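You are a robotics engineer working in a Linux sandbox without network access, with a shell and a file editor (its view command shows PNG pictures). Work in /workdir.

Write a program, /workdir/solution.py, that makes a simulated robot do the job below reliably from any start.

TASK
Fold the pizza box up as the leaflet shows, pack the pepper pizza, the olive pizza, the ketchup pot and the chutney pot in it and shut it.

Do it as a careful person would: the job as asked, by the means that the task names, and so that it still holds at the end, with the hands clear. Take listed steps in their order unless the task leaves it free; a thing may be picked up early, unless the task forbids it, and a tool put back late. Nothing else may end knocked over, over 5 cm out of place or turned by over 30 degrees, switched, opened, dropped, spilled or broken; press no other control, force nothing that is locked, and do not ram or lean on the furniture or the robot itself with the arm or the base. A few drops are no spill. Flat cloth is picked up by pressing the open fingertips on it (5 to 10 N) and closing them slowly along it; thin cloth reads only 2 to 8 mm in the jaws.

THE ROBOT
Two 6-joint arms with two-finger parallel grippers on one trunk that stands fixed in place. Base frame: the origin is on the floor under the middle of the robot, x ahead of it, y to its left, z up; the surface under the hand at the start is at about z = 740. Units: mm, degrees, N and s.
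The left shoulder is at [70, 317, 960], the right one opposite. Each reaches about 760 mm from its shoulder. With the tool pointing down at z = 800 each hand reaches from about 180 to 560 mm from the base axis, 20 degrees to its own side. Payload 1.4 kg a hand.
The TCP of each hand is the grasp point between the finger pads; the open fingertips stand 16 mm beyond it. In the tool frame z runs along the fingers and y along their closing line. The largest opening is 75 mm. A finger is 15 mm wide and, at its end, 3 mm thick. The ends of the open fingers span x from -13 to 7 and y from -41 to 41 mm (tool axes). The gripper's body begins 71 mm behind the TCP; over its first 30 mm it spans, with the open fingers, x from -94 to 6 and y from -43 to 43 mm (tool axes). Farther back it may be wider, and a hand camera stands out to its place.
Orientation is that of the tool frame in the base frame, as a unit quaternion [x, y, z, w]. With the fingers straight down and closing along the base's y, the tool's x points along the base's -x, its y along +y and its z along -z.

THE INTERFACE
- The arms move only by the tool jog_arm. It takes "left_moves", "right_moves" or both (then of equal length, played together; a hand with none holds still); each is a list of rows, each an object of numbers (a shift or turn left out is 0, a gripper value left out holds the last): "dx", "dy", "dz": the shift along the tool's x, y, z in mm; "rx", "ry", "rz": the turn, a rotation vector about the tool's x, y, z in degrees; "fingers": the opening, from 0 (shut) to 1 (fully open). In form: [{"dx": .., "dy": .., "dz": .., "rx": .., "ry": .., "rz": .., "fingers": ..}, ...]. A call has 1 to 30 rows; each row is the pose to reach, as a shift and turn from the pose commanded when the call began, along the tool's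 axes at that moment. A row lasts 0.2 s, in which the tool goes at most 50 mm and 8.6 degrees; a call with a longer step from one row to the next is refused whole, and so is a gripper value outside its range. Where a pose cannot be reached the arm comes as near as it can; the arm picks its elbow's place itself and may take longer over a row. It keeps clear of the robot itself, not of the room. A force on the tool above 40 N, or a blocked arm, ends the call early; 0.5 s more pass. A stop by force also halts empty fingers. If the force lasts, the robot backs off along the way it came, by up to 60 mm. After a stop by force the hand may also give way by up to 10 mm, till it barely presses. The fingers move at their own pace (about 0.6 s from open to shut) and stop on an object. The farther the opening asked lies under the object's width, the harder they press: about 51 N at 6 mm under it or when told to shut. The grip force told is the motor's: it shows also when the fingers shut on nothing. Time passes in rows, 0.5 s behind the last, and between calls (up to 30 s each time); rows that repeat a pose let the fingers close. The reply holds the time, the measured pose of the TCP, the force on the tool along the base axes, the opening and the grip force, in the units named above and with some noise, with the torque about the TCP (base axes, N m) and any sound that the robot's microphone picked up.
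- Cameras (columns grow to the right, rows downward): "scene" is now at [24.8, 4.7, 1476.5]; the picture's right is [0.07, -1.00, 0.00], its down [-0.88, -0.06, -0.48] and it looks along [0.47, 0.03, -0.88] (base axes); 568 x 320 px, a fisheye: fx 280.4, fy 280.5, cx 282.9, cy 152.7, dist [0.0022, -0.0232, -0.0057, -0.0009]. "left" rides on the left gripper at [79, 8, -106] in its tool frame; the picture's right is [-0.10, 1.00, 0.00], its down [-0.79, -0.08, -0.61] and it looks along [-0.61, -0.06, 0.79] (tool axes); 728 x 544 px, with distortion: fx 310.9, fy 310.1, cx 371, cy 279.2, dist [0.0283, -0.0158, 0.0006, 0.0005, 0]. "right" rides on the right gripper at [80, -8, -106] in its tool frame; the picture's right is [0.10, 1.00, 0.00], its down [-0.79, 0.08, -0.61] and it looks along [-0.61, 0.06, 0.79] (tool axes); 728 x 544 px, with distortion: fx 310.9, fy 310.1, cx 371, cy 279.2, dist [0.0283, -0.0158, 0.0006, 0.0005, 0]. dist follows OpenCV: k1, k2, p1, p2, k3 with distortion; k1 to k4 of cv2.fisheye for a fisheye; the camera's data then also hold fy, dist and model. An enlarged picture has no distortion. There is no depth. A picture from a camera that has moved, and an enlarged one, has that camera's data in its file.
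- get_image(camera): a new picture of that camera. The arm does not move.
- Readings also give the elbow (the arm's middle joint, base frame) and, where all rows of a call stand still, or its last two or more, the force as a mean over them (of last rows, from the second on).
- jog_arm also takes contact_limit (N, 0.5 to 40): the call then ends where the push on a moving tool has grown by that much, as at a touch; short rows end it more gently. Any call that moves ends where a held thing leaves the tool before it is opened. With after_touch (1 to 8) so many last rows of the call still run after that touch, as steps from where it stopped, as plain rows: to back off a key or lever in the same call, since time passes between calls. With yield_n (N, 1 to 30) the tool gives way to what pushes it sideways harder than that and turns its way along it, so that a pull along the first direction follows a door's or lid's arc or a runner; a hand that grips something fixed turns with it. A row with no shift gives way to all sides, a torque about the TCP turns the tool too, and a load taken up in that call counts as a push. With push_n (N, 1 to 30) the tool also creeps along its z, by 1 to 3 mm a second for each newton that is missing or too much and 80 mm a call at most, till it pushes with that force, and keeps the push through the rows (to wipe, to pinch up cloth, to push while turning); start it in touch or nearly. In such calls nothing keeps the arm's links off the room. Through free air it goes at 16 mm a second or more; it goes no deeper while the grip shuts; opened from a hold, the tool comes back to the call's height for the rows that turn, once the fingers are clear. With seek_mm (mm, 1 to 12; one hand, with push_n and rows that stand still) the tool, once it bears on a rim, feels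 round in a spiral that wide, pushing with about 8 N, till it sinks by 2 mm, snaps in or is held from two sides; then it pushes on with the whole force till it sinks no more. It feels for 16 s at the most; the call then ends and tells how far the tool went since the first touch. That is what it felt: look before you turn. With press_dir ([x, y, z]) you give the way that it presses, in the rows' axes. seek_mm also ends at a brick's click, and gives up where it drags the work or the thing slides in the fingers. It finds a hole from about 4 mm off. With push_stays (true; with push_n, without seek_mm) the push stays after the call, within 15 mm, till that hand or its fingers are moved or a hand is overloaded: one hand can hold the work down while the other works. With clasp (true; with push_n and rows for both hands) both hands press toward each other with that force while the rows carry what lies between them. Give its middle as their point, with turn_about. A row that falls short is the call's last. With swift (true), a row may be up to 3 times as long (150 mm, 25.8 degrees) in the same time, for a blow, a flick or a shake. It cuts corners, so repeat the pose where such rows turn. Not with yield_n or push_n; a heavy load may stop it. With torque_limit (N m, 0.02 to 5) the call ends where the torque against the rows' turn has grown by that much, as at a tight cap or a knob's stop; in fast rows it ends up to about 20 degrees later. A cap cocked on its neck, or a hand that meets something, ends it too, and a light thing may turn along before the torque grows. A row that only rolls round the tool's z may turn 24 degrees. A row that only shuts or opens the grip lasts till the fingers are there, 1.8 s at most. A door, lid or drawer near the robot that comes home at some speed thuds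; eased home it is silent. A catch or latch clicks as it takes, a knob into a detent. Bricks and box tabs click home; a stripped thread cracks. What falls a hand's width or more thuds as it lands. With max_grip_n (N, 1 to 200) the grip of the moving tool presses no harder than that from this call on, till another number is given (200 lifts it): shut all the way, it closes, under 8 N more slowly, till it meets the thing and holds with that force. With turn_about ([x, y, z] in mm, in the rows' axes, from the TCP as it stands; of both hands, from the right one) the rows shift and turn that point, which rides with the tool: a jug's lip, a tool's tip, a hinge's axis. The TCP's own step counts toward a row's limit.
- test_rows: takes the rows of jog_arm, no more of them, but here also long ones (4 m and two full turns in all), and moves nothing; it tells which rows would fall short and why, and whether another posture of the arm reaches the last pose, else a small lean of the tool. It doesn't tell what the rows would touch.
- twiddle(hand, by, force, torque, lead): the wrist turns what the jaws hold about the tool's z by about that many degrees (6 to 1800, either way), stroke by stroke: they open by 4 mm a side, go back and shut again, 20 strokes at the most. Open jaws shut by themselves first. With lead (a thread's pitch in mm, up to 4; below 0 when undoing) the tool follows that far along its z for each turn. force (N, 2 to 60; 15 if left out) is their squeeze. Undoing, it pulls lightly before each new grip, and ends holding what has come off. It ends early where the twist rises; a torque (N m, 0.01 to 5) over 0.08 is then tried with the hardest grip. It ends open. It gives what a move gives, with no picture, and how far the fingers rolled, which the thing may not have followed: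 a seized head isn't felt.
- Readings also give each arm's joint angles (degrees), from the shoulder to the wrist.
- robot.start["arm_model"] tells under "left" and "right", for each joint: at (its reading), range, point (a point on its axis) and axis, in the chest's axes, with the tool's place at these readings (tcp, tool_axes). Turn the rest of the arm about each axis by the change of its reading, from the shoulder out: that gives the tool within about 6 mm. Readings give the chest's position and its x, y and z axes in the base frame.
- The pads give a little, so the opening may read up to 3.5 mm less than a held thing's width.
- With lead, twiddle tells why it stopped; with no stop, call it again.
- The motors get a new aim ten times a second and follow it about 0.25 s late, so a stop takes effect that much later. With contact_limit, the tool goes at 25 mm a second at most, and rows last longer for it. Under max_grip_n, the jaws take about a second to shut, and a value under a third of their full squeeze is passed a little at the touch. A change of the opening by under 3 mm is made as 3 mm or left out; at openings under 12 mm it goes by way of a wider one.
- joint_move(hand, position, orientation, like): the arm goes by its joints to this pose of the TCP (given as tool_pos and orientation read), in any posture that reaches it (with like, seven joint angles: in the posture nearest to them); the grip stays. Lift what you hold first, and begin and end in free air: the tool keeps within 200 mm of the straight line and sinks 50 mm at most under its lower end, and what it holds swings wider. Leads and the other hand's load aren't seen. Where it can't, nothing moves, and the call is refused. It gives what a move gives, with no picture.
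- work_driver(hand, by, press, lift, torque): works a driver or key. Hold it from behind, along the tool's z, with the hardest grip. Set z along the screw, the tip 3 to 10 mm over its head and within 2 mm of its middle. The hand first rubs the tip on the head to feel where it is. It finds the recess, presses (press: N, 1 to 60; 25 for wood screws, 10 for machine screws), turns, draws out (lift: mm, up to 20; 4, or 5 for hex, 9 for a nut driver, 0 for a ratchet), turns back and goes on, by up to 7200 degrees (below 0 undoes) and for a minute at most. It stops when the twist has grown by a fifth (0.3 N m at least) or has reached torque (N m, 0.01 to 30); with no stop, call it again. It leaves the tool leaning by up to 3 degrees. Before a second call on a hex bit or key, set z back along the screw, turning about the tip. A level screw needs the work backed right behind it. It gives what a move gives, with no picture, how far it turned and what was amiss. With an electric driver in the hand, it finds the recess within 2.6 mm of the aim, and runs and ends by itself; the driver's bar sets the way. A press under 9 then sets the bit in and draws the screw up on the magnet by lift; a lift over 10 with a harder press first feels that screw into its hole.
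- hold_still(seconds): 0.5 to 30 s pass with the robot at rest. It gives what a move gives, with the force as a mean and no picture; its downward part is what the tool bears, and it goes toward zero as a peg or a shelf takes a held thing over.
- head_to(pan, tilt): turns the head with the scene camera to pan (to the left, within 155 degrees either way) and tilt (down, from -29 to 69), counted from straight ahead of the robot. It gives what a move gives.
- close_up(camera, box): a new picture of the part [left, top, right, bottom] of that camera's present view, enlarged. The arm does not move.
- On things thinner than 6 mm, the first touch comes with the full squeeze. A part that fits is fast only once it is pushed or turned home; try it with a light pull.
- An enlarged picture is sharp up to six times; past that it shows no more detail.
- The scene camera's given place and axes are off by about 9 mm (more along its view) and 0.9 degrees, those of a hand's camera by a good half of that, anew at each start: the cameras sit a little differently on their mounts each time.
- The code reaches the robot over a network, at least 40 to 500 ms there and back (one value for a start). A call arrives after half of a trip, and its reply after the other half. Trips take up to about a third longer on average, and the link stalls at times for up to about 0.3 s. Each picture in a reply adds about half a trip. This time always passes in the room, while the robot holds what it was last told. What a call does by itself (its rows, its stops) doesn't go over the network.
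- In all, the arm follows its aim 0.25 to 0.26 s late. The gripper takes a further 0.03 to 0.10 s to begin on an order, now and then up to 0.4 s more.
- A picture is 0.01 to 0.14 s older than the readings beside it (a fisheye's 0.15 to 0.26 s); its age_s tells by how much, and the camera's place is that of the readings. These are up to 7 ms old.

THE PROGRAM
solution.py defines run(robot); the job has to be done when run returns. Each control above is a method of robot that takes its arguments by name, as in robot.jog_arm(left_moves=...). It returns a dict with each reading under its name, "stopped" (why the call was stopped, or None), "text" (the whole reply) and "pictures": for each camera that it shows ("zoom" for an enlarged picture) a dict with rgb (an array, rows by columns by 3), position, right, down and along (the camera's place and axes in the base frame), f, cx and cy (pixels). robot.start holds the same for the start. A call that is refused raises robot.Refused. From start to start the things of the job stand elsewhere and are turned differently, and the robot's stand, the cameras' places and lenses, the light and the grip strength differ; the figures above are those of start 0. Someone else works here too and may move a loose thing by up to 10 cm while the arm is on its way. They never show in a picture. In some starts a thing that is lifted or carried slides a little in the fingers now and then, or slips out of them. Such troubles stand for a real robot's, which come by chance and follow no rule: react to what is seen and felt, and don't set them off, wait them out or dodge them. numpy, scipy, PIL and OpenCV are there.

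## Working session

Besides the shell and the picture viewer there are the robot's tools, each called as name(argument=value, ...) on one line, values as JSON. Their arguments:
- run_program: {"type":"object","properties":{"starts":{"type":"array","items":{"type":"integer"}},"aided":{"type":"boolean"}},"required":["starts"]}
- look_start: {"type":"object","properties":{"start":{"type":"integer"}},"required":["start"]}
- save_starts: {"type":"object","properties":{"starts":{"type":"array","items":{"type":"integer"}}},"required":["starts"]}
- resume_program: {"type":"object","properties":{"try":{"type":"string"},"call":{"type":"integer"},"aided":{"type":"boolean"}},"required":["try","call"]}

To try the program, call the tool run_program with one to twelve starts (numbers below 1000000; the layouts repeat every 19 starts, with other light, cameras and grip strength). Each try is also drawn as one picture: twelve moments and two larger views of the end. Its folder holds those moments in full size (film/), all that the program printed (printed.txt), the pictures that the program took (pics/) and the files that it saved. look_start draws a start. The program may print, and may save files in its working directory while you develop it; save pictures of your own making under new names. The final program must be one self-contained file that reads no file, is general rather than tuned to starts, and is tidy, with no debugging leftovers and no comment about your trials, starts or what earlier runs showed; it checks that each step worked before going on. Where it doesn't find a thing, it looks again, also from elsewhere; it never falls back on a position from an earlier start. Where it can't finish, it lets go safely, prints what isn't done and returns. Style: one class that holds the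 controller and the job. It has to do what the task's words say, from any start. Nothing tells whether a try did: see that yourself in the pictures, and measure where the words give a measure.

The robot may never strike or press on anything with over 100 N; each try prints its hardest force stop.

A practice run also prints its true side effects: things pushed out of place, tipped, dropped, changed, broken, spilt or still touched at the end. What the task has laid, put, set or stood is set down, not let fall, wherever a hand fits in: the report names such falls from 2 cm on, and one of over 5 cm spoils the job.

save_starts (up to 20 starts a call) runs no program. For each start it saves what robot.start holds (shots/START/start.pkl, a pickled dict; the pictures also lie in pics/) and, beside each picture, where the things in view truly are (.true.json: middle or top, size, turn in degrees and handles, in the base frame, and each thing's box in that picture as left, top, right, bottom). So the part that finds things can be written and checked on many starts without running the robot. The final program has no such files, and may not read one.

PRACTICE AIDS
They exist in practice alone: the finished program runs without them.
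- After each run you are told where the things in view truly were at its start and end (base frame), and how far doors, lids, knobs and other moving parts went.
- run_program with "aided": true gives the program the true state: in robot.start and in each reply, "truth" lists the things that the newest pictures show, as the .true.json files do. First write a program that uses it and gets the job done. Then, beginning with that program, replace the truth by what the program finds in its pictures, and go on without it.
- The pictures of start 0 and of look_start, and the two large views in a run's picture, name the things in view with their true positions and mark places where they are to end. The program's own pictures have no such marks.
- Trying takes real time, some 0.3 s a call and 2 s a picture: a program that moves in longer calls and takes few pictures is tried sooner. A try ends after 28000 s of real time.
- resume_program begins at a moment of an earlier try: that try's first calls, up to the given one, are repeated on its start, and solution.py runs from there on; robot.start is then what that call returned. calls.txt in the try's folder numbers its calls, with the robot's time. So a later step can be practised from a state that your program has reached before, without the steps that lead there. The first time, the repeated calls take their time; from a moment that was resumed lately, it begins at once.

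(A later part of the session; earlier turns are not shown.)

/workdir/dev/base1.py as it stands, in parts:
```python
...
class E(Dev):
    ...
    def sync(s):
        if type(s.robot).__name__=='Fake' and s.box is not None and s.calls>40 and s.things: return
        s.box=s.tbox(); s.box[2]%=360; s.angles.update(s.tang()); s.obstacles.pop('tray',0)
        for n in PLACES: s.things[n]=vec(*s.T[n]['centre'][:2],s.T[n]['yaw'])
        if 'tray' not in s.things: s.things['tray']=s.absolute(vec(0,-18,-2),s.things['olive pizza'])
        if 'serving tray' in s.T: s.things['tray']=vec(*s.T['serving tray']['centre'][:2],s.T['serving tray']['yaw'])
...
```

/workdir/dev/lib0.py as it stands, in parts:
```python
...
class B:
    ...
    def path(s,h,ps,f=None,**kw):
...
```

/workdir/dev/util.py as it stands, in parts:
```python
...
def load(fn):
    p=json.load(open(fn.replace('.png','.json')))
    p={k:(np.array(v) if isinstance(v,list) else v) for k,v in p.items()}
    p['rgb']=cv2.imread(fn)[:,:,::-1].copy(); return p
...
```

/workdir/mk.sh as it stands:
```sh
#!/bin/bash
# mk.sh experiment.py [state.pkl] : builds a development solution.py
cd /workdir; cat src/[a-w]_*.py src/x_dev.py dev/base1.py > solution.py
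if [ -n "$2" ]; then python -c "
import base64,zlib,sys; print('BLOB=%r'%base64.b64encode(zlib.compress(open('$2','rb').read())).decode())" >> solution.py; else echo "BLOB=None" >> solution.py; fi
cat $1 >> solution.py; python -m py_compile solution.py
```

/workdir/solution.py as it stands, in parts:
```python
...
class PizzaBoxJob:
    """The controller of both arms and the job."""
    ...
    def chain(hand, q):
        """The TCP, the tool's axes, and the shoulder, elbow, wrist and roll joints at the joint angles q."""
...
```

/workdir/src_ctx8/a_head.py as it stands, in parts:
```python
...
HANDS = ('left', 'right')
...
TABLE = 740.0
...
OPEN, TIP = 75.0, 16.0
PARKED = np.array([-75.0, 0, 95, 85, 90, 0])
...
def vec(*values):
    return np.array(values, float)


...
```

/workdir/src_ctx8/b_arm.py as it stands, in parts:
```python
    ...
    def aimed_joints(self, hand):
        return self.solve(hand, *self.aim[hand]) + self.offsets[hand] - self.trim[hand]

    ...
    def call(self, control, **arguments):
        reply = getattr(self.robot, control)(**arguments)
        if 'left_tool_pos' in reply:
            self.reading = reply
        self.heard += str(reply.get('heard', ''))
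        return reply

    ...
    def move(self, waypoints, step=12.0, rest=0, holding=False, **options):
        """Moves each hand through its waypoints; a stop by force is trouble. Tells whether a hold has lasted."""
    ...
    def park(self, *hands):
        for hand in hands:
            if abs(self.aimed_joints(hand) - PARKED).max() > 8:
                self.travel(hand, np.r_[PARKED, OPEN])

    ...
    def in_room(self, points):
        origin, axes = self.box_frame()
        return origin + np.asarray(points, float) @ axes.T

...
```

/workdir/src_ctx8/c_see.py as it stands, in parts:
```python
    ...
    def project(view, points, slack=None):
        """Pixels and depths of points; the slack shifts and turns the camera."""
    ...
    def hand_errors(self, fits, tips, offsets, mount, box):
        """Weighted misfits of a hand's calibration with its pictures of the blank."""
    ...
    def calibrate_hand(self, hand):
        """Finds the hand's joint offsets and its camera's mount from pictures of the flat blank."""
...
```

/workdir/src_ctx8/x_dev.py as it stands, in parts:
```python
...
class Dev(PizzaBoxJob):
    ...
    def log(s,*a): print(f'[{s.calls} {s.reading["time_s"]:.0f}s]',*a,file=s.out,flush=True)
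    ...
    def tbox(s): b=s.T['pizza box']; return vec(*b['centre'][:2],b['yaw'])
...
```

View /workdir/tmp/a.png

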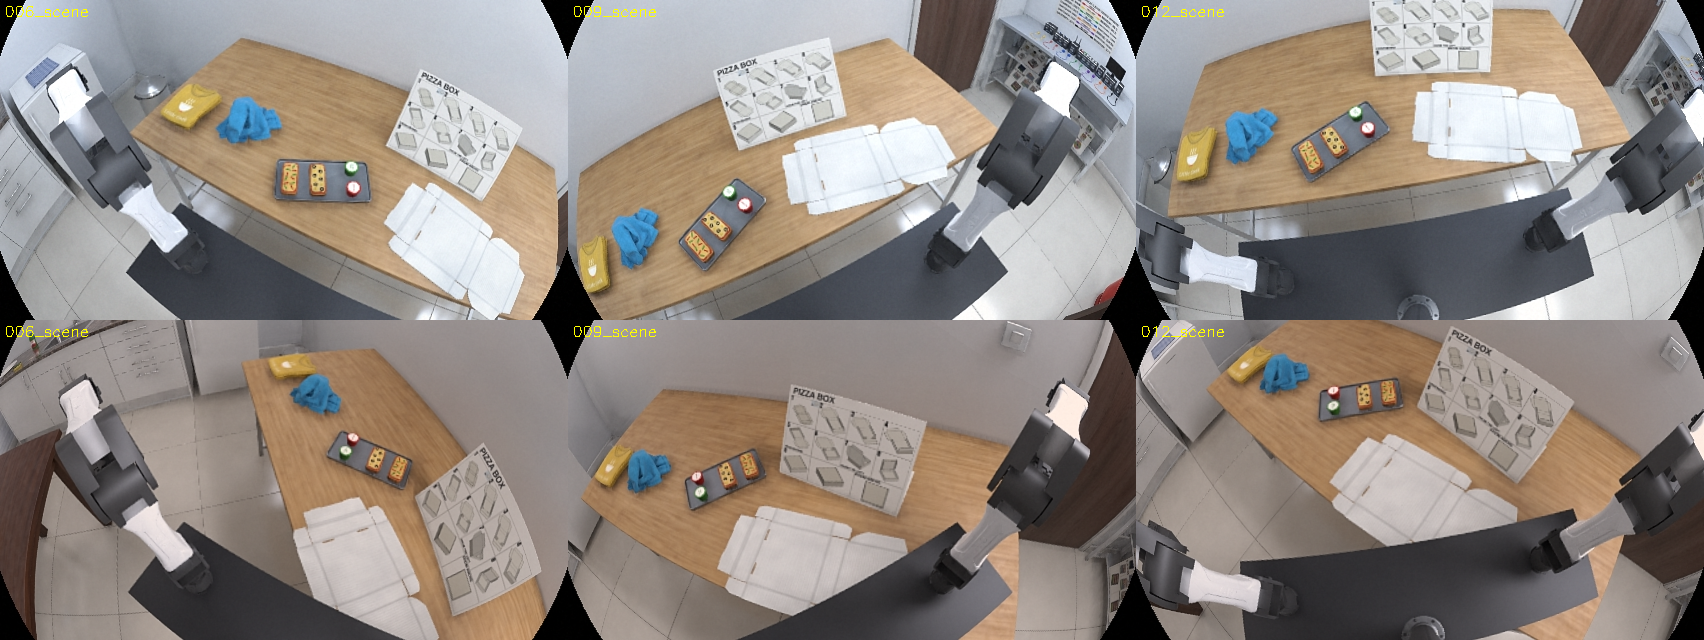

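```bash
cd /workdir; for f in 012_scene 013_zoom 014_zoom 015_zoom; do python -c "
import json,cv2;p=json.load(open('runs/014_start8/pics/$f.json'));print(p['along'],p['f'],p['cx'],p['cy'],cv2.imread('runs/014_start8/pics/$f.png').shape)"; done; grep -n close_up runs/014_start8/solution.py | tail -3; cd tmp; python - <<'E'
import pickle,json,numpy as np,sys
sys.path.insert(0,'/workdir'); import solution as S
print(S.PizzaBoxJob.chain('right',S.PARKED)[0])
for i in range(19):
    s=pickle.load(open(f'../shots/{i}/start.pkl','rb'))
    T={}
    for c in('scene','left','right'):
        for t in json.load(open(f'../shots/{i}/pics/000_{c}.true.json'))['things']: T[t['name']]=t
    print(i,np.round(s['left_tool_pos']),np.round(s['right_tool_pos']),np.round(s['right_joint angles']),[(n,t['centre'],t['yaw']) for n,t in T.items() if not n.startswith('pizza box') and n not in S.PLACES])
E
```

```text
[0.4628, -0.0822, -0.8826] 280.4 282.9 152.7 (320, 568, 3)
[0.4628, -0.0822, -0.8826] 983.9 366.7 187.5 (568, 568, 3)
[0.4628, -0.0822, -0.8826] 1614.4 543.9 220.4 (568, 568, 3)
[0.4628, -0.0822, -0.8826] 1181.8 92.1 -5.8 (568, 568, 3)
54:        r=s.note(s.r.close_up(camera=c,box=[int(v) for v in box])); return r['pictures']['zoom']
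[ 118.3 -517.7 1022.2]
0 [ 157.  546. 1012.] [272.  10. 953.] [50. 29.  0. 74. 77. 90. 50.] []Traceback (most recent call last):
  File "<stdin>", line 9, in <module>
KeyError: 'yaw'
```

```bash
cd /workdir/tmp; python - <<'E'
import pickle,json,numpy as np,sys
np.set_printoptions(suppress=True)
for i in range(19):
    s=pickle.load(open(f'../shots/{i}/start.pkl','rb'))
    T={}
    for c in('scene','left','right'):
        for t in json.load(open(f'../shots/{i}/pics/000_{c}.true.json'))['things']: T[t['name']]=t
    print(i,np.round(s['left_tool_pos']),np.round(s['right_tool_pos']),[(n,t.get('centre'),t.get('yaw'),t.get('size')) for n,t in T.items() if not n.startswith('pizza box') and not n.endswith(('pizza','pot'))])
E
```

```text
0 [ 157.  546. 1012.] [272.  10. 953.] []
1 [255. 467. 972.] [ 315. -112.  988.] [('blue t-shirt', [413.0, 549.0, 772.0], None, None)]
2 [274. 445. 993.] [ 287. -170. 1004.] [('blue t-shirt', [563.0, 499.0, 772.0], None, None)]
3 [286. 567. 954.] [271. -43. 953.] []
4 [306. 133. 987.] [ 316. -107.  980.] [('serving tray', [550.0, 107.0, 747.0], -135.0, [150.0, 300.0, 14.0])]
5 [319. 236. 952.] [273. -34. 982.] []
6 [271. 448. 975.] [ 298. -150.  979.] [('blue t-shirt', [463.0, 499.0, 772.0], None, None)]
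7 [ 243.  484. 1007.] [ 317. -104.  953.] []
8 [ 293.  160. 1012.] [ 310. -124.  953.] [('box leaflet', [530.0, -304.0, 873.0], -144.0, [420.0, 193.0, 265.0])]
9 [355. 174. 953.] [320. -96. 953.] [('box leaflet', [468.0, -375.0, 873.0], -130.0, [420.0, 193.0, 265.0])]
10 [362. 162. 953.] [ 345. -192.  953.] [('serving tray', [502.0, 132.0, 747.0], 109.0, [150.0, 300.0, 14.0])]
11 [338. 208. 988.] [271. -44. 987.] []
12 [ 294.  158. 1023.] [ 256.  -94. 1020.] []
13 [313. 539. 952.] [ 308. -130.  953.] []
14 [335. 515. 953.] [ 301. -145.  990.] [('blue t-shirt', [513.0, 549.0, 772.0], None, None)]
15 [343. 199. 952.] [ 307. -132.  953.] []
16 [377. 232. 953.] [270. -48. 993.] [('serving tray', [576.0, 187.0, 747.0], 138.0, [150.0, 300.0, 14.0])]
17 [ 282.  426. 1012.] [ 347. -189.  953.] [('blue t-shirt', [513.0, 449.0, 772.0], None, None)]
18 [320. 531. 953.] [ 312. -120.  953.] []
```

```bash
cd /workdir; cat > dev/s1.py <<'E'
def run(robot):
    s=E(robot); s.views=[]
    for h in HANDS:
        q=s.aimed_joints(h); s.move({h:[np.r_[q[0],PARKED[1:5],q[5],OPEN],np.r_[PARKED,OPEN]]},45)
    s.call('head_to',pan=-8,tilt=62); s.call('hold_still',seconds=.5)
    s.call('get_image',camera='scene')
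    for x in (30,200,370):
        for y in (0,130): s.call('close_up',camera='scene',box=[x,y,x+180,y+140])
    s.box=s.tbox(); s.box[2]%=360
    r=s.call('get_image',camera='scene')['pictures']['scene']
    v=dict(position=np.array(r['position']),axes=vec(r['right'],r['down'],r['along']).T,f=vec(r['f'],r['fy']),c=vec(r['cx'],r['cy']),fisheye=np.array(r['dist']))
    for P,n in ((s.in_room([0,60,0]),105),(vec(*s.T['olive pizza']['centre']),55),(s.in_room([-330,0,150]),40)):
        u=np.clip(s.project(v,P[None])[0][0],[n,n],[568-n,320-n]); s.call('close_up',camera='scene',box=[int(x) for x in(u[0]-n,u[1]-n,u[0]+n,u[1]+n)])
    s.sync(); L=s.T.get('box leaflet'); T0=dict(s.T)
    pic=s.picture
    def picture(c):
        v=pic(c); s.views.append((s.calls,{k:x for k,x in v.items() if k!='rgb'})); return v
    s.picture=picture
    try:
        s.obstacles['leaflet']=(vec(*L['centre'][:2],TABLE),L['yaw'],vec(-210,-96.5,0),vec(210,96.5,265),36)
        for h in('right','left'):
            try:
                fits,tips=s.calibrate_hand(h); s.log(h,len(fits),s.offsets[h],s.mounts[h],tips is not None,'res',np.abs(s.hand_errors(fits,tips,s.offsets[h],s.mounts[h],s.box))[12:].max())
            except Trouble as e: print(e)
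            s.park(h)
    finally: pickle.dump(dict(T=T0,views=s.views,offsets=s.offsets,mounts=s.mounts),open('out.pkl','wb'))
E
./mk.sh dev/s1.py; cd tmp; sed -i 's/def close_up(s,\*\*k): return {.pictures.:{}}/def close_up(s,**k): return {"pictures":{}}/' fake.py; python fake.py 8 2>&1 | tail -5
```

```text
[33 58s] KEY jog_arm arm_model {'left': {'at': [26.47, 8.17, 0.0, 88.51, 82.83, 89.46, 26.06], 'range': [[-148.0, 173.0], [-88.0, 118.0], [0.0, 0.0], [2.0, 175.0], [-88.0, 88.0], [2
```

run_program(starts=[0,1,2,3,4,5,6,7,8,9,10,11], aided=true)

```text
start 0: the program crashed; ended at 13 s after 15 calls; force stops 0; side effects: none; picture: runs/064_start0/film.png
truly, at the start (base frame, mm): pizza box middle [340.0, 123.0, 741.0], turned -179.0 degrees; pepper pizza middle [505.0, 614.0, 755.0], turned -40.0 degrees; pizza box inside top [340.0, 122.0, 743.0], turned -179.0 degrees; olive pizza middle [452.0, 547.0, 755.0], turned -36.0 degrees; ketchup pot middle [355.0, 486.0, 760.0], turned -38.0 degrees; chutney pot middle [415.0, 439.0, 760.0], turned -38.0 degrees; pizza box right back ear middle [215.0, 0.0, 741.0], turned to 0.0 degrees (shut 90.0, open 0.0); pizza box back wall middle [342.0, 1.0, 741.0], turned to -0.0 degrees (shut 90.0, open 0.0); pizza box right side middle [213.0, 121.0, 741.0], turned to 0.0 degrees (shut 90.0, open 0.0); pizza box right lid wing middle [227.0, -121.0, 741.0], turned to 0.0 degrees (shut 90.0, open 0.0); pizza box lid middle [344.0, -115.0, 741.0], turned to 0.0 degrees (shut 90.0, open 0.0); pizza box left back ear middle [468.0, 4.0, 741.0], turned to 0.0 degrees (shut 90.0, open 0.0); pizza box left side middle [466.0, 126.0, 741.0], turned to 0.0 degrees (shut 90.0, open 0.0); pizza box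 left lid wing middle [461.0, -116.0, 741.0], turned to 0.0 degrees (shut 90.0, open 0.0); pizza box right front ear middle [211.0, 243.0, 741.0], turned to -0.0 degrees (shut 90.0, open 0.0); pizza box front wall middle [337.0, 245.0, 741.0], turned to -0.0 degrees (shut 90.0, open 0.0)
truly, at the end (base frame, mm): pizza box middle [340.0, 123.0, 741.0], turned -179.0 degrees; pepper pizza middle [505.0, 614.0, 755.0], turned -40.0 degrees; pizza box inside top [340.0, 122.0, 743.0], turned -179.0 degrees; olive pizza middle [452.0, 547.0, 755.0], turned -36.0 degrees; ketchup pot middle [355.0, 486.0, 760.0], turned -38.0 degrees; chutney pot middle [415.0, 439.0, 760.0], turned -38.0 degrees; pizza box right front ear middle [211.0, 243.0, 741.0], turned to -0.0 degrees (shut 90.0, open 0.0); pizza box inner wall middle [336.0, 301.0, 741.0], turned to 0.0 degrees (shut 90.0, open 0.0); serving tray middle [441.0, 533.0, 747.0], turned -38.0 degrees; pizza box wall top middle [337.0, 273.0, 741.0], turned to -0.0 degrees (shut 90.0, open 0.0); pizza box front wall middle [337.0, 245.0, 741.0], turned to -0.0 degrees (shut 90.0, open 0.0)
truly, parts that move: pizza box right back ear turns from 90 (shut) to 0 (open) degrees: 0 at the start, 0 to 0 on the way, 0 at the end; pizza box back wall turns from 90 (shut) to 0 (open) degrees: -0 at the start, -0 to -0 on the way, -0 at the end; pizza box right side turns from 90 (shut) to 0 (open) degrees: 0 at the start, 0 to 0 on the way, 0 at the end; pizza box right lid wing turns from 90 (shut) to 0 (open) degrees: 0 at the start, 0 to 0 on the way, 0 at the end; pizza box lid turns from 90 (shut) to 0 (open) degrees: 0 at the start, 0 to 0 on the way, 0 at the end; pizza box left back ear turns from 90 (shut) to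 0 (open) degrees: 0 at the start, 0 to 0 on the way, 0 at the end; pizza box left side turns from 90 (shut) to 0 (open) degrees: 0 at the start, 0 to 0 on the way, 0 at the end; pizza box left lid wing turns from 90 (shut) to 0 (open) degrees: 0 at the start, 0 to 0 on the way, 0 at the end
Traceback (most recent call last):
  File "solution.py", line 1530, in run
    s.obstacles['leaflet']=(vec(*L['centre'][:2],TABLE),L['yaw'],vec(-210,-96.5,0),vec(210,96.5,265),36)
                                 ~^^^^^^^^^^
TypeError: 'NoneType' object is not subscriptable

start 1: the program crashed; ended at 13 s after 15 calls; force stops 0; side effects: none; picture: runs/064_start1/film.png
truly, at the start (base frame, mm): pizza box middle [336.0, -200.0, 741.0], turned 153.0 degrees; pepper pizza middle [398.0, 214.0, 755.0], turned 68.0 degrees; pizza box inside top [335.0, -202.0, 743.0], turned 153.0 degrees; olive pizza middle [478.0, 184.0, 755.0], turned 72.0 degrees; ketchup pot middle [566.0, 111.0, 760.0], turned 70.0 degrees; chutney pot middle [593.0, 182.0, 760.0], turned 70.0 degrees; pizza box front wall middle [392.0, -92.0, 741.0], turned to -0.0 degrees (shut 90.0, open 0.0); pizza box right front ear middle [280.0, -33.0, 741.0], turned to -0.0 degrees (shut 90.0, open 0.0); pizza box right side middle [223.0, -142.0, 741.0], turned to 0.0 degrees (shut 90.0, open 0.0); pizza box wall top middle [405.0, -67.0, 741.0], turned to -0.0 degrees (shut 90.0, open 0.0); blue t-shirt middle [413.0, 549.0, 772.0], its own corners (two of the hem, then the upper outer ends) [[334.0, 545.0, 741.0], [406.0, 553.0, 741.0], [462.0, 451.0, 741.0], [358.0, 626.0, 741.0]], the middle of its top edge [497.0, 527.0, 745.0], 20% lying open; pizza box inner wall middle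 [418.0, -42.0, 741.0], turned to 0.0 degrees (shut 90.0, open 0.0); pizza box left front ear middle [504.0, -150.0, 741.0], turned to -0.0 degrees (shut 90.0, open 0.0); pizza box left side middle [448.0, -258.0, 741.0], turned to 0.0 degrees (shut 90.0, open 0.0); pizza box back wall middle [280.0, -308.0, 741.0], turned to -0.0 degrees (shut 90.0, open 0.0); pizza box right back ear middle [167.0, -249.0, 741.0], turned to 0.0 degrees (shut 90.0, open 0.0)
truly, at the end (base frame, mm): pizza box middle [336.0, -200.0, 741.0], turned 153.0 degrees; pepper pizza middle [398.0, 214.0, 755.0], turned 68.0 degrees; pizza box inside top [335.0, -202.0, 743.0], turned 153.0 degrees; olive pizza middle [478.0, 184.0, 755.0], turned 72.0 degrees; ketchup pot middle [566.0, 111.0, 760.0], turned 70.0 degrees; chutney pot middle [593.0, 182.0, 760.0], turned 70.0 degrees; pizza box lid flap middle [174.0, -511.0, 741.0], turned to 0.0 degrees (shut 90.0, open 0.0); pizza box lid middle [226.0, -412.0, 741.0], turned to -0.0 degrees (shut 90.0, open 0.0); pizza box right lid wing middle [121.0, -361.0, 741.0], turned to 0.0 degrees (shut 90.0, open 0.0); pizza box left lid wing middle [328.0, -468.0, 741.0], turned to 0.0 degrees (shut 90.0, open 0.0); pizza box back wall middle [280.0, -308.0, 741.0], turned to -0.0 degrees (shut 90.0, open 0.0); blue t-shirt middle [413.0, 549.0, 772.0], its own corners (two of the hem, then the upper outer ends) [[334.0, 545.0, 741.0], [406.0, 553.0, 741.0], [462.0, 451.0, 741.0], [358.0, 626.0, 741.0]], the middle of its top edge [497.0, 527.0, 745.0], 20% lying open; pizza box left back ear middle [392.0, -366.0, 741.0], turned to 0.0 degrees (shut 90.0, open 0.0)
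truly, parts that move: pizza box front wall turns from 90 (shut) to 0 (open) degrees: -0 at the start, -0 to -0 on the way, -0 at the end; pizza box right front ear turns from 90 (shut) to 0 (open) degrees: -0 at the start, -0 to -0 on the way, -0 at the end; pizza box right side turns from 90 (shut) to 0 (open) degrees: 0 at the start, 0 to 0 on the way, 0 at the end; pizza box wall top turns from 90 (shut) to 0 (open) degrees: -0 at the start, -0 to -0 on the way, -0 at the end; pizza box inner wall turns from 90 (shut) to 0 (open) degrees: 0 at the start, 0 to 0 on the way, 0 at the end; pizza box left front ear turns from 90 (shut) to 0 (open) degrees: -0 at the start, -0 to -0 on the way, -0 at the end; pizza box left side turns from 90 (shut) to 0 (open) degrees: 0 at the start, 0 to 0 on the way, 0 at the end; pizza box back wall turns from 90 (shut) to 0 (open) degrees: -0 at the start, -0 to -0 on the way, -0 at the end
Traceback (most recent call last):
  File "solution.py", line 1530, in run
    s.obstacles['leaflet']=(vec(*L['centre'][:2],TABLE),L['yaw'],vec(-210,-96.5,0),vec(210,96.5,265),36)
                                 ~^^^^^^^^^^
TypeError: 'NoneType' object is not subscriptable

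start 2: the program crashed; ended at 14 s after 15 calls; force stops 0; side effects: none; picture: runs/064_start2/film.png
truly, at the start (base frame, mm): pizza box middle [480.0, -288.0, 741.0], turned 166.0 degrees; pepper pizza middle [434.0, 250.0, 755.0], turned 25.0 degrees; pizza box inside top [479.0, -290.0, 743.0], turned 166.0 degrees; olive pizza middle [473.0, 173.0, 755.0], turned 29.0 degrees; ketchup pot middle [487.0, 60.0, 760.0], turned 27.0 degrees; chutney pot middle [555.0, 94.0, 760.0], turned 27.0 degrees; pizza box right front ear middle [387.0, -138.0, 741.0], turned to -0.0 degrees (shut 90.0, open 0.0); pizza box right side middle [357.0, -257.0, 741.0], turned to 0.0 degrees (shut 90.0, open 0.0); pizza box right back ear middle [327.0, -375.0, 741.0], turned to 0.0 degrees (shut 90.0, open 0.0); pizza box front wall middle [510.0, -170.0, 741.0], turned to -0.0 degrees (shut 90.0, open 0.0); pizza box wall top middle [517.0, -143.0, 741.0], turned to -0.0 degrees (shut 90.0, open 0.0); pizza box inner wall middle [524.0, -116.0, 741.0], turned to 0.0 degrees (shut 90.0, open 0.0); blue t-shirt middle [563.0, 499.0, 772.0], its own corners (two of the hem, then the upper outer ends) [[484.0, 495.0, 741.0], [556.0, 503.0, 741.0], [612.0, 401.0, 741.0], [508.0, 576.0, 741.0]], the middle of its top edge [647.0, 477.0, 745.0], 20% lying open; pizza box back wall middle [450.0, -406.0, 741.0], turned to -0.0 degrees (shut 90.0, open 0.0); pizza box right lid wing middle [307.0, -494.0, 741.0], turned to 0.0 degrees (shut 90.0, open 0.0); pizza box left front ear middle [633.0, -200.0, 741.0], turned to -0.0 degrees (shut 90.0, open 0.0)
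truly, at the end (base frame, mm): pizza box middle [480.0, -288.0, 741.0], turned 166.0 degrees; pepper pizza middle [434.0, 250.0, 755.0], turned 25.0 degrees; pizza box inside top [479.0, -290.0, 743.0], turned 166.0 degrees; olive pizza middle [473.0, 173.0, 755.0], turned 29.0 degrees; ketchup pot middle [487.0, 60.0, 760.0], turned 27.0 degrees; chutney pot middle [555.0, 94.0, 760.0], turned 27.0 degrees; pizza box right lid wing middle [307.0, -494.0, 741.0], turned to 0.0 degrees (shut 90.0, open 0.0); pizza box right back ear middle [327.0, -375.0, 741.0], turned to 0.0 degrees (shut 90.0, open 0.0); pizza box lid flap middle [394.0, -628.0, 741.0], turned to 0.0 degrees (shut 90.0, open 0.0); pizza box lid middle [421.0, -519.0, 741.0], turned to 0.0 degrees (shut 90.0, open 0.0)
truly, parts that move: pizza box right front ear turns from 90 (shut) to 0 (open) degrees: -0 at the start, -0 to -0 on the way, -0 at the end; pizza box right side turns from 90 (shut) to 0 (open) degrees: 0 at the start, 0 to 0 on the way, 0 at the end; pizza box right back ear turns from 90 (shut) to 0 (open) degrees: 0 at the start, 0 to 0 on the way, 0 at the end; pizza box front wall turns from 90 (shut) to 0 (open) degrees: -0 at the start, -0 to -0 on the way, -0 at the end; pizza box wall top turns from 90 (shut) to 0 (open) degrees: -0 at the start, -0 to -0 on the way, -0 at the end; pizza box inner wall turns from 90 (shut) to 0 (open) degrees: 0 at the start, 0 to 0 on the way, 0 at the end; pizza box back wall turns from 90 (shut) to 0 (open) degrees: -0 at the start, -0 to -0 on the way, -0 at the end; pizza box right lid wing turns from 90 (shut) to 0 (open) degrees: 0 at the start, 0 to 0 on the way, 0 at the end
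Traceback (most recent call last):
  File "solution.py", line 1530, in run
    s.obstacles['leaflet']=(vec(*L['centre'][:2],TABLE),L['yaw'],vec(-210,-96.5,0),vec(210,96.5,265),36)
                                 ~^^^^^^^^^^
TypeError: 'NoneType' object is not subscriptable

start 3: the program crashed; ended at 19 s after 15 calls; force stops 0; side effects: none; picture: runs/064_start3/film.png
truly, at the start (base frame, mm): pizza box middle [327.0, -98.0, 741.0], turned 120.0 degrees; pepper pizza middle [608.0, 298.0, 755.0], turned -3.0 degrees; pizza box inside top [326.0, -99.0, 743.0], turned 120.0 degrees; olive pizza middle [608.0, 212.0, 755.0], turned 1.0 degrees; ketchup pot middle [569.0, 105.0, 760.0], turned -1.0 degrees; chutney pot middle [645.0, 104.0, 760.0], turned -1.0 degrees; pizza box right side middle [264.0, 12.0, 741.0], turned to 0.0 degrees (shut 90.0, open 0.0); pizza box right back ear middle [159.0, -49.0, 741.0], turned to 0.0 degrees (shut 90.0, open 0.0); pizza box back wall middle [222.0, -159.0, 741.0], turned to -0.0 degrees (shut 90.0, open 0.0); pizza box right front ear middle [370.0, 73.0, 741.0], turned to -0.0 degrees (shut 90.0, open 0.0); pizza box front wall middle [433.0, -37.0, 741.0], turned to -0.0 degrees (shut 90.0, open 0.0); pizza box wall top middle [457.0, -22.0, 741.0], turned to -0.0 degrees (shut 90.0, open 0.0); pizza box left side middle [391.0, -207.0, 741.0], turned to 0.0 degrees (shut 90.0, open 0.0); pizza box inner wall middle [481.0, -8.0, 741.0], turned to 0.0 degrees (shut 90.0, open 0.0); pizza box left back ear middle [286.0, -268.0, 741.0], turned to 0.0 degrees (shut 90.0, open 0.0); pizza box lid middle [121.0, -217.0, 741.0], turned to 0.0 degrees (shut 90.0, open 0.0)
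truly, at the end (base frame, mm): pizza box middle [327.0, -98.0, 741.0], turned 120.0 degrees; pepper pizza middle [608.0, 298.0, 755.0], turned -3.0 degrees; pizza box inside top [326.0, -99.0, 743.0], turned 120.0 degrees; olive pizza middle [608.0, 212.0, 755.0], turned 1.0 degrees; ketchup pot middle [569.0, 105.0, 760.0], turned -1.0 degrees; chutney pot middle [645.0, 104.0, 760.0], turned -1.0 degrees; pizza box left lid wing middle [177.0, -320.0, 741.0], turned to 0.0 degrees (shut 90.0, open 0.0); pizza box left back ear middle [286.0, -268.0, 741.0], turned to 0.0 degrees (shut 90.0, open 0.0); pizza box lid middle [121.0, -217.0, 741.0], turned to 0.0 degrees (shut 90.0, open 0.0)
truly, parts that move: pizza box right side turns from 90 (shut) to 0 (open) degrees: 0 at the start, 0 to 0 on the way, 0 at the end; pizza box right back ear turns from 90 (shut) to 0 (open) degrees: 0 at the start, 0 to 0 on the way, 0 at the end; pizza box back wall turns from 90 (shut) to 0 (open) degrees: -0 at the start, -0 to -0 on the way, -0 at the end; pizza box right front ear turns from 90 (shut) to 0 (open) degrees: -0 at the start, -0 to -0 on the way, -0 at the end; pizza box front wall turns from 90 (shut) to 0 (open) degrees: -0 at the start, -0 to -0 on the way, -0 at the end; pizza box wall top turns from 90 (shut) to 0 (open) degrees: -0 at the start, -0 to -0 on the way, -0 at the end; pizza box left side turns from 90 (shut) to 0 (open) degrees: 0 at the start, 0 to 0 on the way, 0 at the end; pizza box inner wall turns from 90 (shut) to 0 (open) degrees: 0 at the start, 0 to 0 on the way, 0 at the end
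Traceback (most recent call last):
  File "solution.py", line 1530, in run
    s.obstacles['leaflet']=(vec(*L['centre'][:2],TABLE),L['yaw'],vec(-210,-96.5,0),vec(210,96.5,265),36)
                                 ~^^^^^^^^^^
TypeError: 'NoneType' object is not subscriptable

start 4: the program crashed; ended at 10 s after 15 calls; force stops 0; side effects: none; picture: runs/064_start4/film.png
truly, at the start (base frame, mm): pizza box middle [283.0, -137.0, 741.0], turned 130.0 degrees; pepper pizza middle [623.0, 33.0, 755.0], turned -137.0 degrees; pizza box inside top [282.0, -139.0, 743.0], turned 130.0 degrees; olive pizza middle [563.0, 94.0, 755.0], turned -133.0 degrees; ketchup pot middle [514.0, 197.0, 760.0], turned -135.0 degrees; chutney pot middle [460.0, 144.0, 760.0], turned -135.0 degrees; pizza box front wall middle [376.0, -59.0, 741.0], turned to -0.0 degrees (shut 90.0, open 0.0); pizza box wall top middle [398.0, -41.0, 741.0], turned to -0.0 degrees (shut 90.0, open 0.0); pizza box right front ear middle [295.0, 38.0, 741.0], turned to -0.0 degrees (shut 90.0, open 0.0); pizza box right side middle [201.0, -41.0, 741.0], turned to 0.0 degrees (shut 90.0, open 0.0); pizza box left side middle [365.0, -234.0, 741.0], turned to 0.0 degrees (shut 90.0, open 0.0); pizza box inner wall middle [419.0, -23.0, 741.0], turned to 0.0 degrees (shut 90.0, open 0.0); pizza box left front ear middle [458.0, -155.0, 741.0], turned to -0.0 degrees (shut 90.0, open 0.0); pizza box back wall middle [190.0, -216.0, 741.0], turned to -0.0 degrees (shut 90.0, open 0.0); pizza box left back ear middle [272.0, -312.0, 741.0], turned to 0.0 degrees (shut 90.0, open 0.0); serving tray middle [550.0, 107.0, 747.0], turned -135.0 degrees
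truly, at the end (base frame, mm): pizza box middle [283.0, -137.0, 741.0], turned 130.0 degrees; pepper pizza middle [623.0, 33.0, 755.0], turned -137.0 degrees; pizza box inside top [282.0, -139.0, 743.0], turned 130.0 degrees; olive pizza middle [563.0, 94.0, 755.0], turned -133.0 degrees; ketchup pot middle [514.0, 197.0, 760.0], turned -135.0 degrees; chutney pot middle [460.0, 144.0, 760.0], turned -135.0 degrees; pizza box left lid wing middle [173.0, -382.0, 741.0], turned to 0.0 degrees (shut 90.0, open 0.0); pizza box lid flap middle [15.0, -363.0, 741.0], turned to 0.0 degrees (shut 90.0, open 0.0); pizza box lid middle [101.0, -291.0, 741.0], turned to 0.0 degrees (shut 90.0, open 0.0); pizza box left back ear middle [272.0, -312.0, 741.0], turned to 0.0 degrees (shut 90.0, open 0.0); pizza box back wall middle [190.0, -216.0, 741.0], turned to -0.0 degrees (shut 90.0, open 0.0)
truly, parts that move: pizza box front wall turns from 90 (shut) to 0 (open) degrees: -0 at the start, -0 to -0 on the way, -0 at the end; pizza box wall top turns from 90 (shut) to 0 (open) degrees: -0 at the start, -0 to -0 on the way, -0 at the end; pizza box right front ear turns from 90 (shut) to 0 (open) degrees: -0 at the start, -0 to -0 on the way, -0 at the end; pizza box right side turns from 90 (shut) to 0 (open) degrees: 0 at the start, 0 to 0 on the way, 0 at the end; pizza box left side turns from 90 (shut) to 0 (open) degrees: 0 at the start, 0 to 0 on the way, 0 at the end; pizza box inner wall turns from 90 (shut) to 0 (open) degrees: 0 at the start, 0 to 0 on the way, 0 at the end; pizza box left front ear turns from 90 (shut) to 0 (open) degrees: -0 at the start, -0 to -0 on the way, -0 at the end; pizza box back wall turns from 90 (shut) to 0 (open) degrees: -0 at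 the start, -0 to -0 on the way, -0 at the end
Traceback (most recent call last):
  File "solution.py", line 1530, in run
    s.obstacles['leaflet']=(vec(*L['centre'][:2],TABLE),L['yaw'],vec(-210,-96.5,0),vec(210,96.5,265),36)
                                 ~^^^^^^^^^^
TypeError: 'NoneType' object is not subscriptable

start 5: the program crashed; ended at 18 s after 15 calls; force stops 0; side effects: none; picture: runs/064_start5/film.png
truly, at the start (base frame, mm): pizza box middle [396.0, -22.0, 741.0], turned 149.0 degrees; pepper pizza middle [697.0, 324.0, 755.0], turned -9.0 degrees; pizza box inside top [395.0, -23.0, 743.0], turned 149.0 degrees; olive pizza middle [687.0, 239.0, 755.0], turned -5.0 degrees; ketchup pot middle [636.0, 136.0, 760.0], turned -7.0 degrees; chutney pot middle [712.0, 127.0, 760.0], turned -7.0 degrees; pizza box right front ear middle [349.0, 148.0, 741.0], turned to -0.0 degrees (shut 90.0, open 0.0); pizza box right back ear middle [225.0, -62.0, 741.0], turned to 0.0 degrees (shut 90.0, open 0.0); pizza box right side middle [287.0, 43.0, 741.0], turned to 0.0 degrees (shut 90.0, open 0.0); pizza box back wall middle [334.0, -127.0, 741.0], turned to -0.0 degrees (shut 90.0, open 0.0); pizza box inner wall middle [486.0, 131.0, 741.0], turned to 0.0 degrees (shut 90.0, open 0.0); pizza box right lid wing middle [172.0, -171.0, 741.0], turned to 0.0 degrees (shut 90.0, open 0.0); pizza box wall top middle [472.0, 107.0, 741.0], turned to -0.0 degrees (shut 90.0, open 0.0); pizza box front wall middle [458.0, 83.0, 741.0], turned to -0.0 degrees (shut 90.0, open 0.0); pizza box lid middle [274.0, -227.0, 741.0], turned to 0.0 degrees (shut 90.0, open 0.0); pizza box left back ear middle [443.0, -191.0, 741.0], turned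 to 0.0 degrees (shut 90.0, open 0.0)
truly, at the end (base frame, mm): pizza box middle [396.0, -22.0, 741.0], turned 149.0 degrees; pepper pizza middle [697.0, 324.0, 755.0], turned -9.0 degrees; pizza box inside top [395.0, -23.0, 743.0], turned 149.0 degrees; olive pizza middle [687.0, 239.0, 755.0], turned -5.0 degrees; ketchup pot middle [636.0, 136.0, 760.0], turned -7.0 degrees; chutney pot middle [712.0, 127.0, 760.0], turned -7.0 degrees; pizza box lid flap middle [217.0, -323.0, 741.0], turned to 0.0 degrees (shut 90.0, open 0.0); pizza box lid middle [274.0, -227.0, 741.0], turned to 0.0 degrees (shut 90.0, open 0.0); pizza box left lid wing middle [373.0, -289.0, 741.0], turned to 0.0 degrees (shut 90.0, open 0.0); pizza box right lid wing middle [172.0, -171.0, 741.0], turned to 0.0 degrees (shut 90.0, open 0.0)
truly, parts that move: pizza box right front ear turns from 90 (shut) to 0 (open) degrees: -0 at the start, -0 to -0 on the way, -0 at the end; pizza box right back ear turns from 90 (shut) to 0 (open) degrees: 0 at the start, 0 to 0 on the way, 0 at the end; pizza box right side turns from 90 (shut) to 0 (open) degrees: 0 at the start, 0 to 0 on the way, 0 at the end; pizza box back wall turns from 90 (shut) to 0 (open) degrees: -0 at the start, -0 to -0 on the way, -0 at the end; pizza box inner wall turns from 90 (shut) to 0 (open) degrees: 0 at the start, 0 to 0 on the way, 0 at the end; pizza box right lid wing turns from 90 (shut) to 0 (open) degrees: 0 at the start, 0 to 0 on the way, 0 at the end; pizza box wall top turns from 90 (shut) to 0 (open) degrees: -0 at the start, -0 to -0 on the way, -0 at the end; pizza box front wall turns from 90 (shut) to 0 (open) degrees: -0 at the start, -0 to -0 on the way, -0 at the end
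Traceback (most recent call last):
  File "solution.py", line 1530, in run
    s.obstacles['leaflet']=(vec(*L['centre'][:2],TABLE),L['yaw'],vec(-210,-96.5,0),vec(210,96.5,265),36)
                                 ~^^^^^^^^^^
TypeError: 'NoneType' object is not subscriptable

start 6: the program crashed; ended at 12 s after 15 calls; force stops 0; side effects: none; picture: runs/064_start6/film.png
truly, at the start (base frame, mm): pizza box middle [341.0, -292.0, 741.0], turned 178.0 degrees; pepper pizza middle [463.0, 51.0, 755.0], turned 167.0 degrees; pizza box inside top [341.0, -294.0, 743.0], turned 178.0 degrees; olive pizza middle [480.0, 136.0, 755.0], turned 171.0 degrees; ketchup pot middle [538.0, 235.0, 760.0], turned 169.0 degrees; chutney pot middle [463.0, 249.0, 760.0], turned 169.0 degrees; pizza box wall top middle [345.0, -142.0, 741.0], turned to -0.0 degrees (shut 90.0, open 0.0); pizza box front wall middle [344.0, -171.0, 741.0], turned to -0.0 degrees (shut 90.0, open 0.0); pizza box inner wall middle [346.0, -114.0, 741.0], turned to 0.0 degrees (shut 90.0, open 0.0); pizza box right front ear middle [218.0, -166.0, 741.0], turned to -0.0 degrees (shut 90.0, open 0.0); blue t-shirt middle [463.0, 499.0, 772.0], its own corners (two of the hem, then the upper outer ends) [[384.0, 495.0, 741.0], [456.0, 503.0, 741.0], [512.0, 401.0, 741.0], [408.0, 576.0, 741.0]], the middle of its top edge [547.0, 477.0, 745.0], 20% lying open; pizza box right side middle [214.0, -289.0, 741.0], turned to 0.0 degrees (shut 90.0, open 0.0); pizza box left front ear middle [471.0, -173.0, 741.0], turned to -0.0 degrees (shut 90.0, open 0.0); pizza box left side middle [467.0, -296.0, 741.0], turned to 0.0 degrees (shut 90.0, open 0.0); pizza box back wall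 middle [337.0, -414.0, 741.0], turned to -0.0 degrees (shut 90.0, open 0.0); pizza box right back ear middle [211.0, -410.0, 741.0], turned to 0.0 degrees (shut 90.0, open 0.0)
truly, at the end (base frame, mm): pizza box middle [341.0, -292.0, 741.0], turned 178.0 degrees; pepper pizza middle [463.0, 51.0, 755.0], turned 167.0 degrees; pizza box inside top [341.0, -294.0, 743.0], turned 178.0 degrees; olive pizza middle [480.0, 136.0, 755.0], turned 171.0 degrees; ketchup pot middle [538.0, 235.0, 760.0], turned 169.0 degrees; chutney pot middle [463.0, 249.0, 760.0], turned 169.0 degrees; pizza box right lid wing middle [217.0, -531.0, 741.0], turned to 0.0 degrees (shut 90.0, open 0.0); pizza box right back ear middle [211.0, -410.0, 741.0], turned to 0.0 degrees (shut 90.0, open 0.0); pizza box lid middle [334.0, -530.0, 741.0], turned to 0.0 degrees (shut 90.0, open 0.0); pizza box back wall middle [337.0, -414.0, 741.0], turned to -0.0 degrees (shut 90.0, open 0.0); pizza box lid flap middle [331.0, -642.0, 741.0], turned to 0.0 degrees (shut 90.0, open 0.0); pizza box right side middle [214.0, -289.0, 741.0], turned to 0.0 degrees (shut 90.0, open 0.0); blue t-shirt middle [463.0, 499.0, 772.0], its own corners (two of the hem, then the upper outer ends) [[384.0, 495.0, 741.0], [456.0, 503.0, 741.0], [512.0, 401.0, 741.0], [408.0, 576.0, 741.0]], the middle of its top edge [547.0, 477.0, 745.0], 20% lying open; pizza box left lid wing middle [451.0, -537.0, 741.0], turned to 0.0 degrees (shut 90.0, open 0.0)
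truly, parts that move: pizza box wall top turns from 90 (shut) to 0 (open) degrees: -0 at the start, -0 to -0 on the way, -0 at the end; pizza box front wall turns from 90 (shut) to 0 (open) degrees: -0 at the start, -0 to -0 on the way, -0 at the end; pizza box inner wall turns from 90 (shut) to 0 (open) degrees: 0 at the start, 0 to 0 on the way, 0 at the end; pizza box right front ear turns from 90 (shut) to 0 (open) degrees: -0 at the start, -0 to -0 on the way, -0 at the end; pizza box right side turns from 90 (shut) to 0 (open) degrees: 0 at the start, 0 to 0 on the way, 0 at the end; pizza box left front ear turns from 90 (shut) to 0 (open) degrees: -0 at the start, -0 to -0 on the way, -0 at the end; pizza box left side turns from 90 (shut) to 0 (open) degrees: 0 at the start, 0 to 0 on the way, 0 at the end; pizza box back wall turns from 90 (shut) to 0 (open) degrees: -0 at the start, -0 to -0 on the way, -0 at the end
Traceback (most recent call last):
  File "solution.py", line 1530, in run
    s.obstacles['leaflet']=(vec(*L['centre'][:2],TABLE),L['yaw'],vec(-210,-96.5,0),vec(210,96.5,265),36)
                                 ~^^^^^^^^^^
TypeError: 'NoneType' object is not subscriptable

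start 7: the program crashed; ended at 10 s after 15 calls; force stops 0; side effects: none; picture: runs/064_start7/film.png
truly, at the start (base frame, mm): pizza box middle [432.0, -180.0, 741.0], turned 141.0 degrees; pepper pizza middle [371.0, 109.0, 755.0], turned 155.0 degrees; pizza box inside top [431.0, -182.0, 743.0], turned 141.0 degrees; olive pizza middle [405.0, 188.0, 755.0], turned 159.0 degrees; ketchup pot middle [482.0, 272.0, 760.0], turned 157.0 degrees; chutney pot middle [412.0, 302.0, 760.0], turned 157.0 degrees; pizza box right side middle [333.0, -101.0, 741.0], turned to 0.0 degrees (shut 90.0, open 0.0); pizza box right back ear middle [258.0, -196.0, 741.0], turned to 0.0 degrees (shut 90.0, open 0.0); pizza box right front ear middle [410.0, -6.0, 741.0], turned to 0.0 degrees (shut 90.0, open 0.0); pizza box back wall middle [356.0, -275.0, 741.0], turned to -0.0 degrees (shut 90.0, open 0.0); pizza box front wall middle [508.0, -85.0, 741.0], turned to -0.0 degrees (shut 90.0, open 0.0); pizza box wall top middle [526.0, -63.0, 741.0], turned to -0.0 degrees (shut 90.0, open 0.0); pizza box right lid wing middle [190.0, -296.0, 741.0], turned to 0.0 degrees (shut 90.0, open 0.0); pizza box inner wall middle [544.0, -42.0, 741.0], turned to -0.0 degrees (shut 90.0, open 0.0); pizza box lid middle [283.0, -366.0, 741.0], turned to -0.0 degrees (shut 90.0, open 0.0); pizza box left side middle [531.0, -260.0, 741.0], turned to 0.0 degrees (shut 90.0, open 0.0)
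truly, at the end (base frame, mm): pizza box middle [432.0, -180.0, 741.0], turned 141.0 degrees; pepper pizza middle [371.0, 109.0, 755.0], turned 155.0 degrees; pizza box inside top [431.0, -182.0, 743.0], turned 141.0 degrees; olive pizza middle [405.0, 188.0, 755.0], turned 159.0 degrees; ketchup pot middle [482.0, 272.0, 760.0], turned 157.0 degrees; chutney pot middle [412.0, 302.0, 760.0], turned 157.0 degrees; pizza box lid flap middle [213.0, -453.0, 741.0], turned to 0.0 degrees (shut 90.0, open 0.0); pizza box lid middle [283.0, -366.0, 741.0], turned to -0.0 degrees (shut 90.0, open 0.0); pizza box right lid wing middle [190.0, -296.0, 741.0], turned to 0.0 degrees (shut 90.0, open 0.0); pizza box left lid wing middle [372.0, -442.0, 741.0], turned to 0.0 degrees (shut 90.0, open 0.0); pizza box back wall middle [356.0, -275.0, 741.0], turned to -0.0 degrees (shut 90.0, open 0.0); pizza box right back ear middle [258.0, -196.0, 741.0], turned to 0.0 degrees (shut 90.0, open 0.0)
truly, parts that move: pizza box right side turns from 90 (shut) to 0 (open) degrees: 0 at the start, 0 to 0 on the way, 0 at the end; pizza box right back ear turns from 90 (shut) to 0 (open) degrees: 0 at the start, 0 to 0 on the way, 0 at the end; pizza box right front ear turns from 90 (shut) to 0 (open) degrees: 0 at the start, 0 to 0 on the way, 0 at the end; pizza box back wall turns from 90 (shut) to 0 (open) degrees: -0 at the start, -0 to -0 on the way, -0 at the end; pizza box front wall turns from 90 (shut) to 0 (open) degrees: -0 at the start, -0 to -0 on the way, -0 at the end; pizza box wall top turns from 90 (shut) to 0 (open) degrees: -0 at the start, -0 to -0 on the way, -0 at the end; pizza box right lid wing turns from 90 (shut) to 0 (open) degrees: 0 at the start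, 0 to 0 on the way, 0 at the end; pizza box inner wall turns from 90 (shut) to 0 (open) degrees: -0 at the start, -0 to -0 on the way, -0 at the end
Traceback (most recent call last):
  File "solution.py", line 1530, in run
    s.obstacles['leaflet']=(vec(*L['centre'][:2],TABLE),L['yaw'],vec(-210,-96.5,0),vec(210,96.5,265),36)
                                 ~^^^^^^^^^^
TypeError: 'NoneType' object is not subscriptable

start 8: the program ran to its end; ended at 75 s after 44 calls; force stops 0; side effects: none; picture: runs/064_start8/film.png
truly, at the start (base frame, mm): pizza box middle [340.0, -9.0, 741.0], turned 137.0 degrees; pepper pizza middle [720.0, -13.0, 755.0], turned 178.0 degrees; pizza box inside top [338.0, -10.0, 743.0], turned 137.0 degrees; olive pizza middle [719.0, 73.0, 755.0], turned -178.0 degrees; ketchup pot middle [757.0, 181.0, 760.0], turned -180.0 degrees; chutney pot middle [681.0, 181.0, 760.0], turned -180.0 degrees; pizza box back wall middle [256.0, -98.0, 741.0], turned to -0.0 degrees (shut 90.0, open 0.0); pizza box left back ear middle [349.0, -184.0, 741.0], turned to 0.0 degrees (shut 90.0, open 0.0); pizza box left side middle [432.0, -96.0, 741.0], turned to 0.0 degrees (shut 90.0, open 0.0); pizza box lid middle [177.0, -183.0, 741.0], turned to 0.0 degrees (shut 90.0, open 0.0); pizza box left lid wing middle [259.0, -265.0, 741.0], turned to 0.0 degrees (shut 90.0, open 0.0); pizza box right front ear middle [331.0, 167.0, 741.0], turned to -0.0 degrees (shut 90.0, open 0.0); pizza box right back ear middle [164.0, -11.0, 741.0], turned to 0.0 degrees (shut 90.0, open 0.0); pizza box right side middle [247.0, 77.0, 741.0], turned to 0.0 degrees (shut 90.0, open 0.0); pizza box right lid wing middle [89.0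, -106.0, 741.0], turned to 0.0 degrees (shut 90.0, open 0.0); box leaflet middle [530.0, -304.0, 873.0], turned -144.0 degrees
truly, at the end (base frame, mm): pizza box middle [340.0, -9.0, 741.0], turned 137.0 degrees; pepper pizza middle [720.0, -13.0, 755.0], turned 178.0 degrees; pizza box inside top [338.0, -10.0, 743.0], turned 137.0 degrees; olive pizza middle [719.0, 73.0, 755.0], turned -178.0 degrees; ketchup pot middle [757.0, 181.0, 760.0], turned -180.0 degrees; chutney pot middle [681.0, 181.0, 760.0], turned -180.0 degrees; pizza box left lid wing middle [259.0, -265.0, 741.0], turned to 0.0 degrees (shut 90.0, open 0.0); pizza box lid middle [177.0, -183.0, 741.0], turned to 0.0 degrees (shut 90.0, open 0.0)
truly, parts that move: pizza box back wall turns from 90 (shut) to 0 (open) degrees: -0 at the start, -0 to -0 on the way, -0 at the end; pizza box left back ear turns from 90 (shut) to 0 (open) degrees: 0 at the start, 0 to 0 on the way, 0 at the end; pizza box left side turns from 90 (shut) to 0 (open) degrees: 0 at the start, 0 to 0 on the way, 0 at the end; pizza box lid turns from 90 (shut) to 0 (open) degrees: 0 at the start, 0 to 0 on the way, 0 at the end; pizza box left lid wing turns from 90 (shut) to 0 (open) degrees: 0 at the start, 0 to 0 on the way, 0 at the end; pizza box right front ear turns from 90 (shut) to 0 (open) degrees: -0 at the start, -0 to -0 on the way, -0 at the end; pizza box right back ear turns from 90 (shut) to 0 (open) degrees: 0 at the start, 0 to 0 on the way, 0 at the end; pizza box right side turns from 90 (shut) to 0 (open) degrees: 0 at the start, 0 to 0 on the way, 0 at the end

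start 9: the program ran to its end; ended at 70 s after 43 calls; force stops 0; side effects: none; picture: runs/064_start9/film.png
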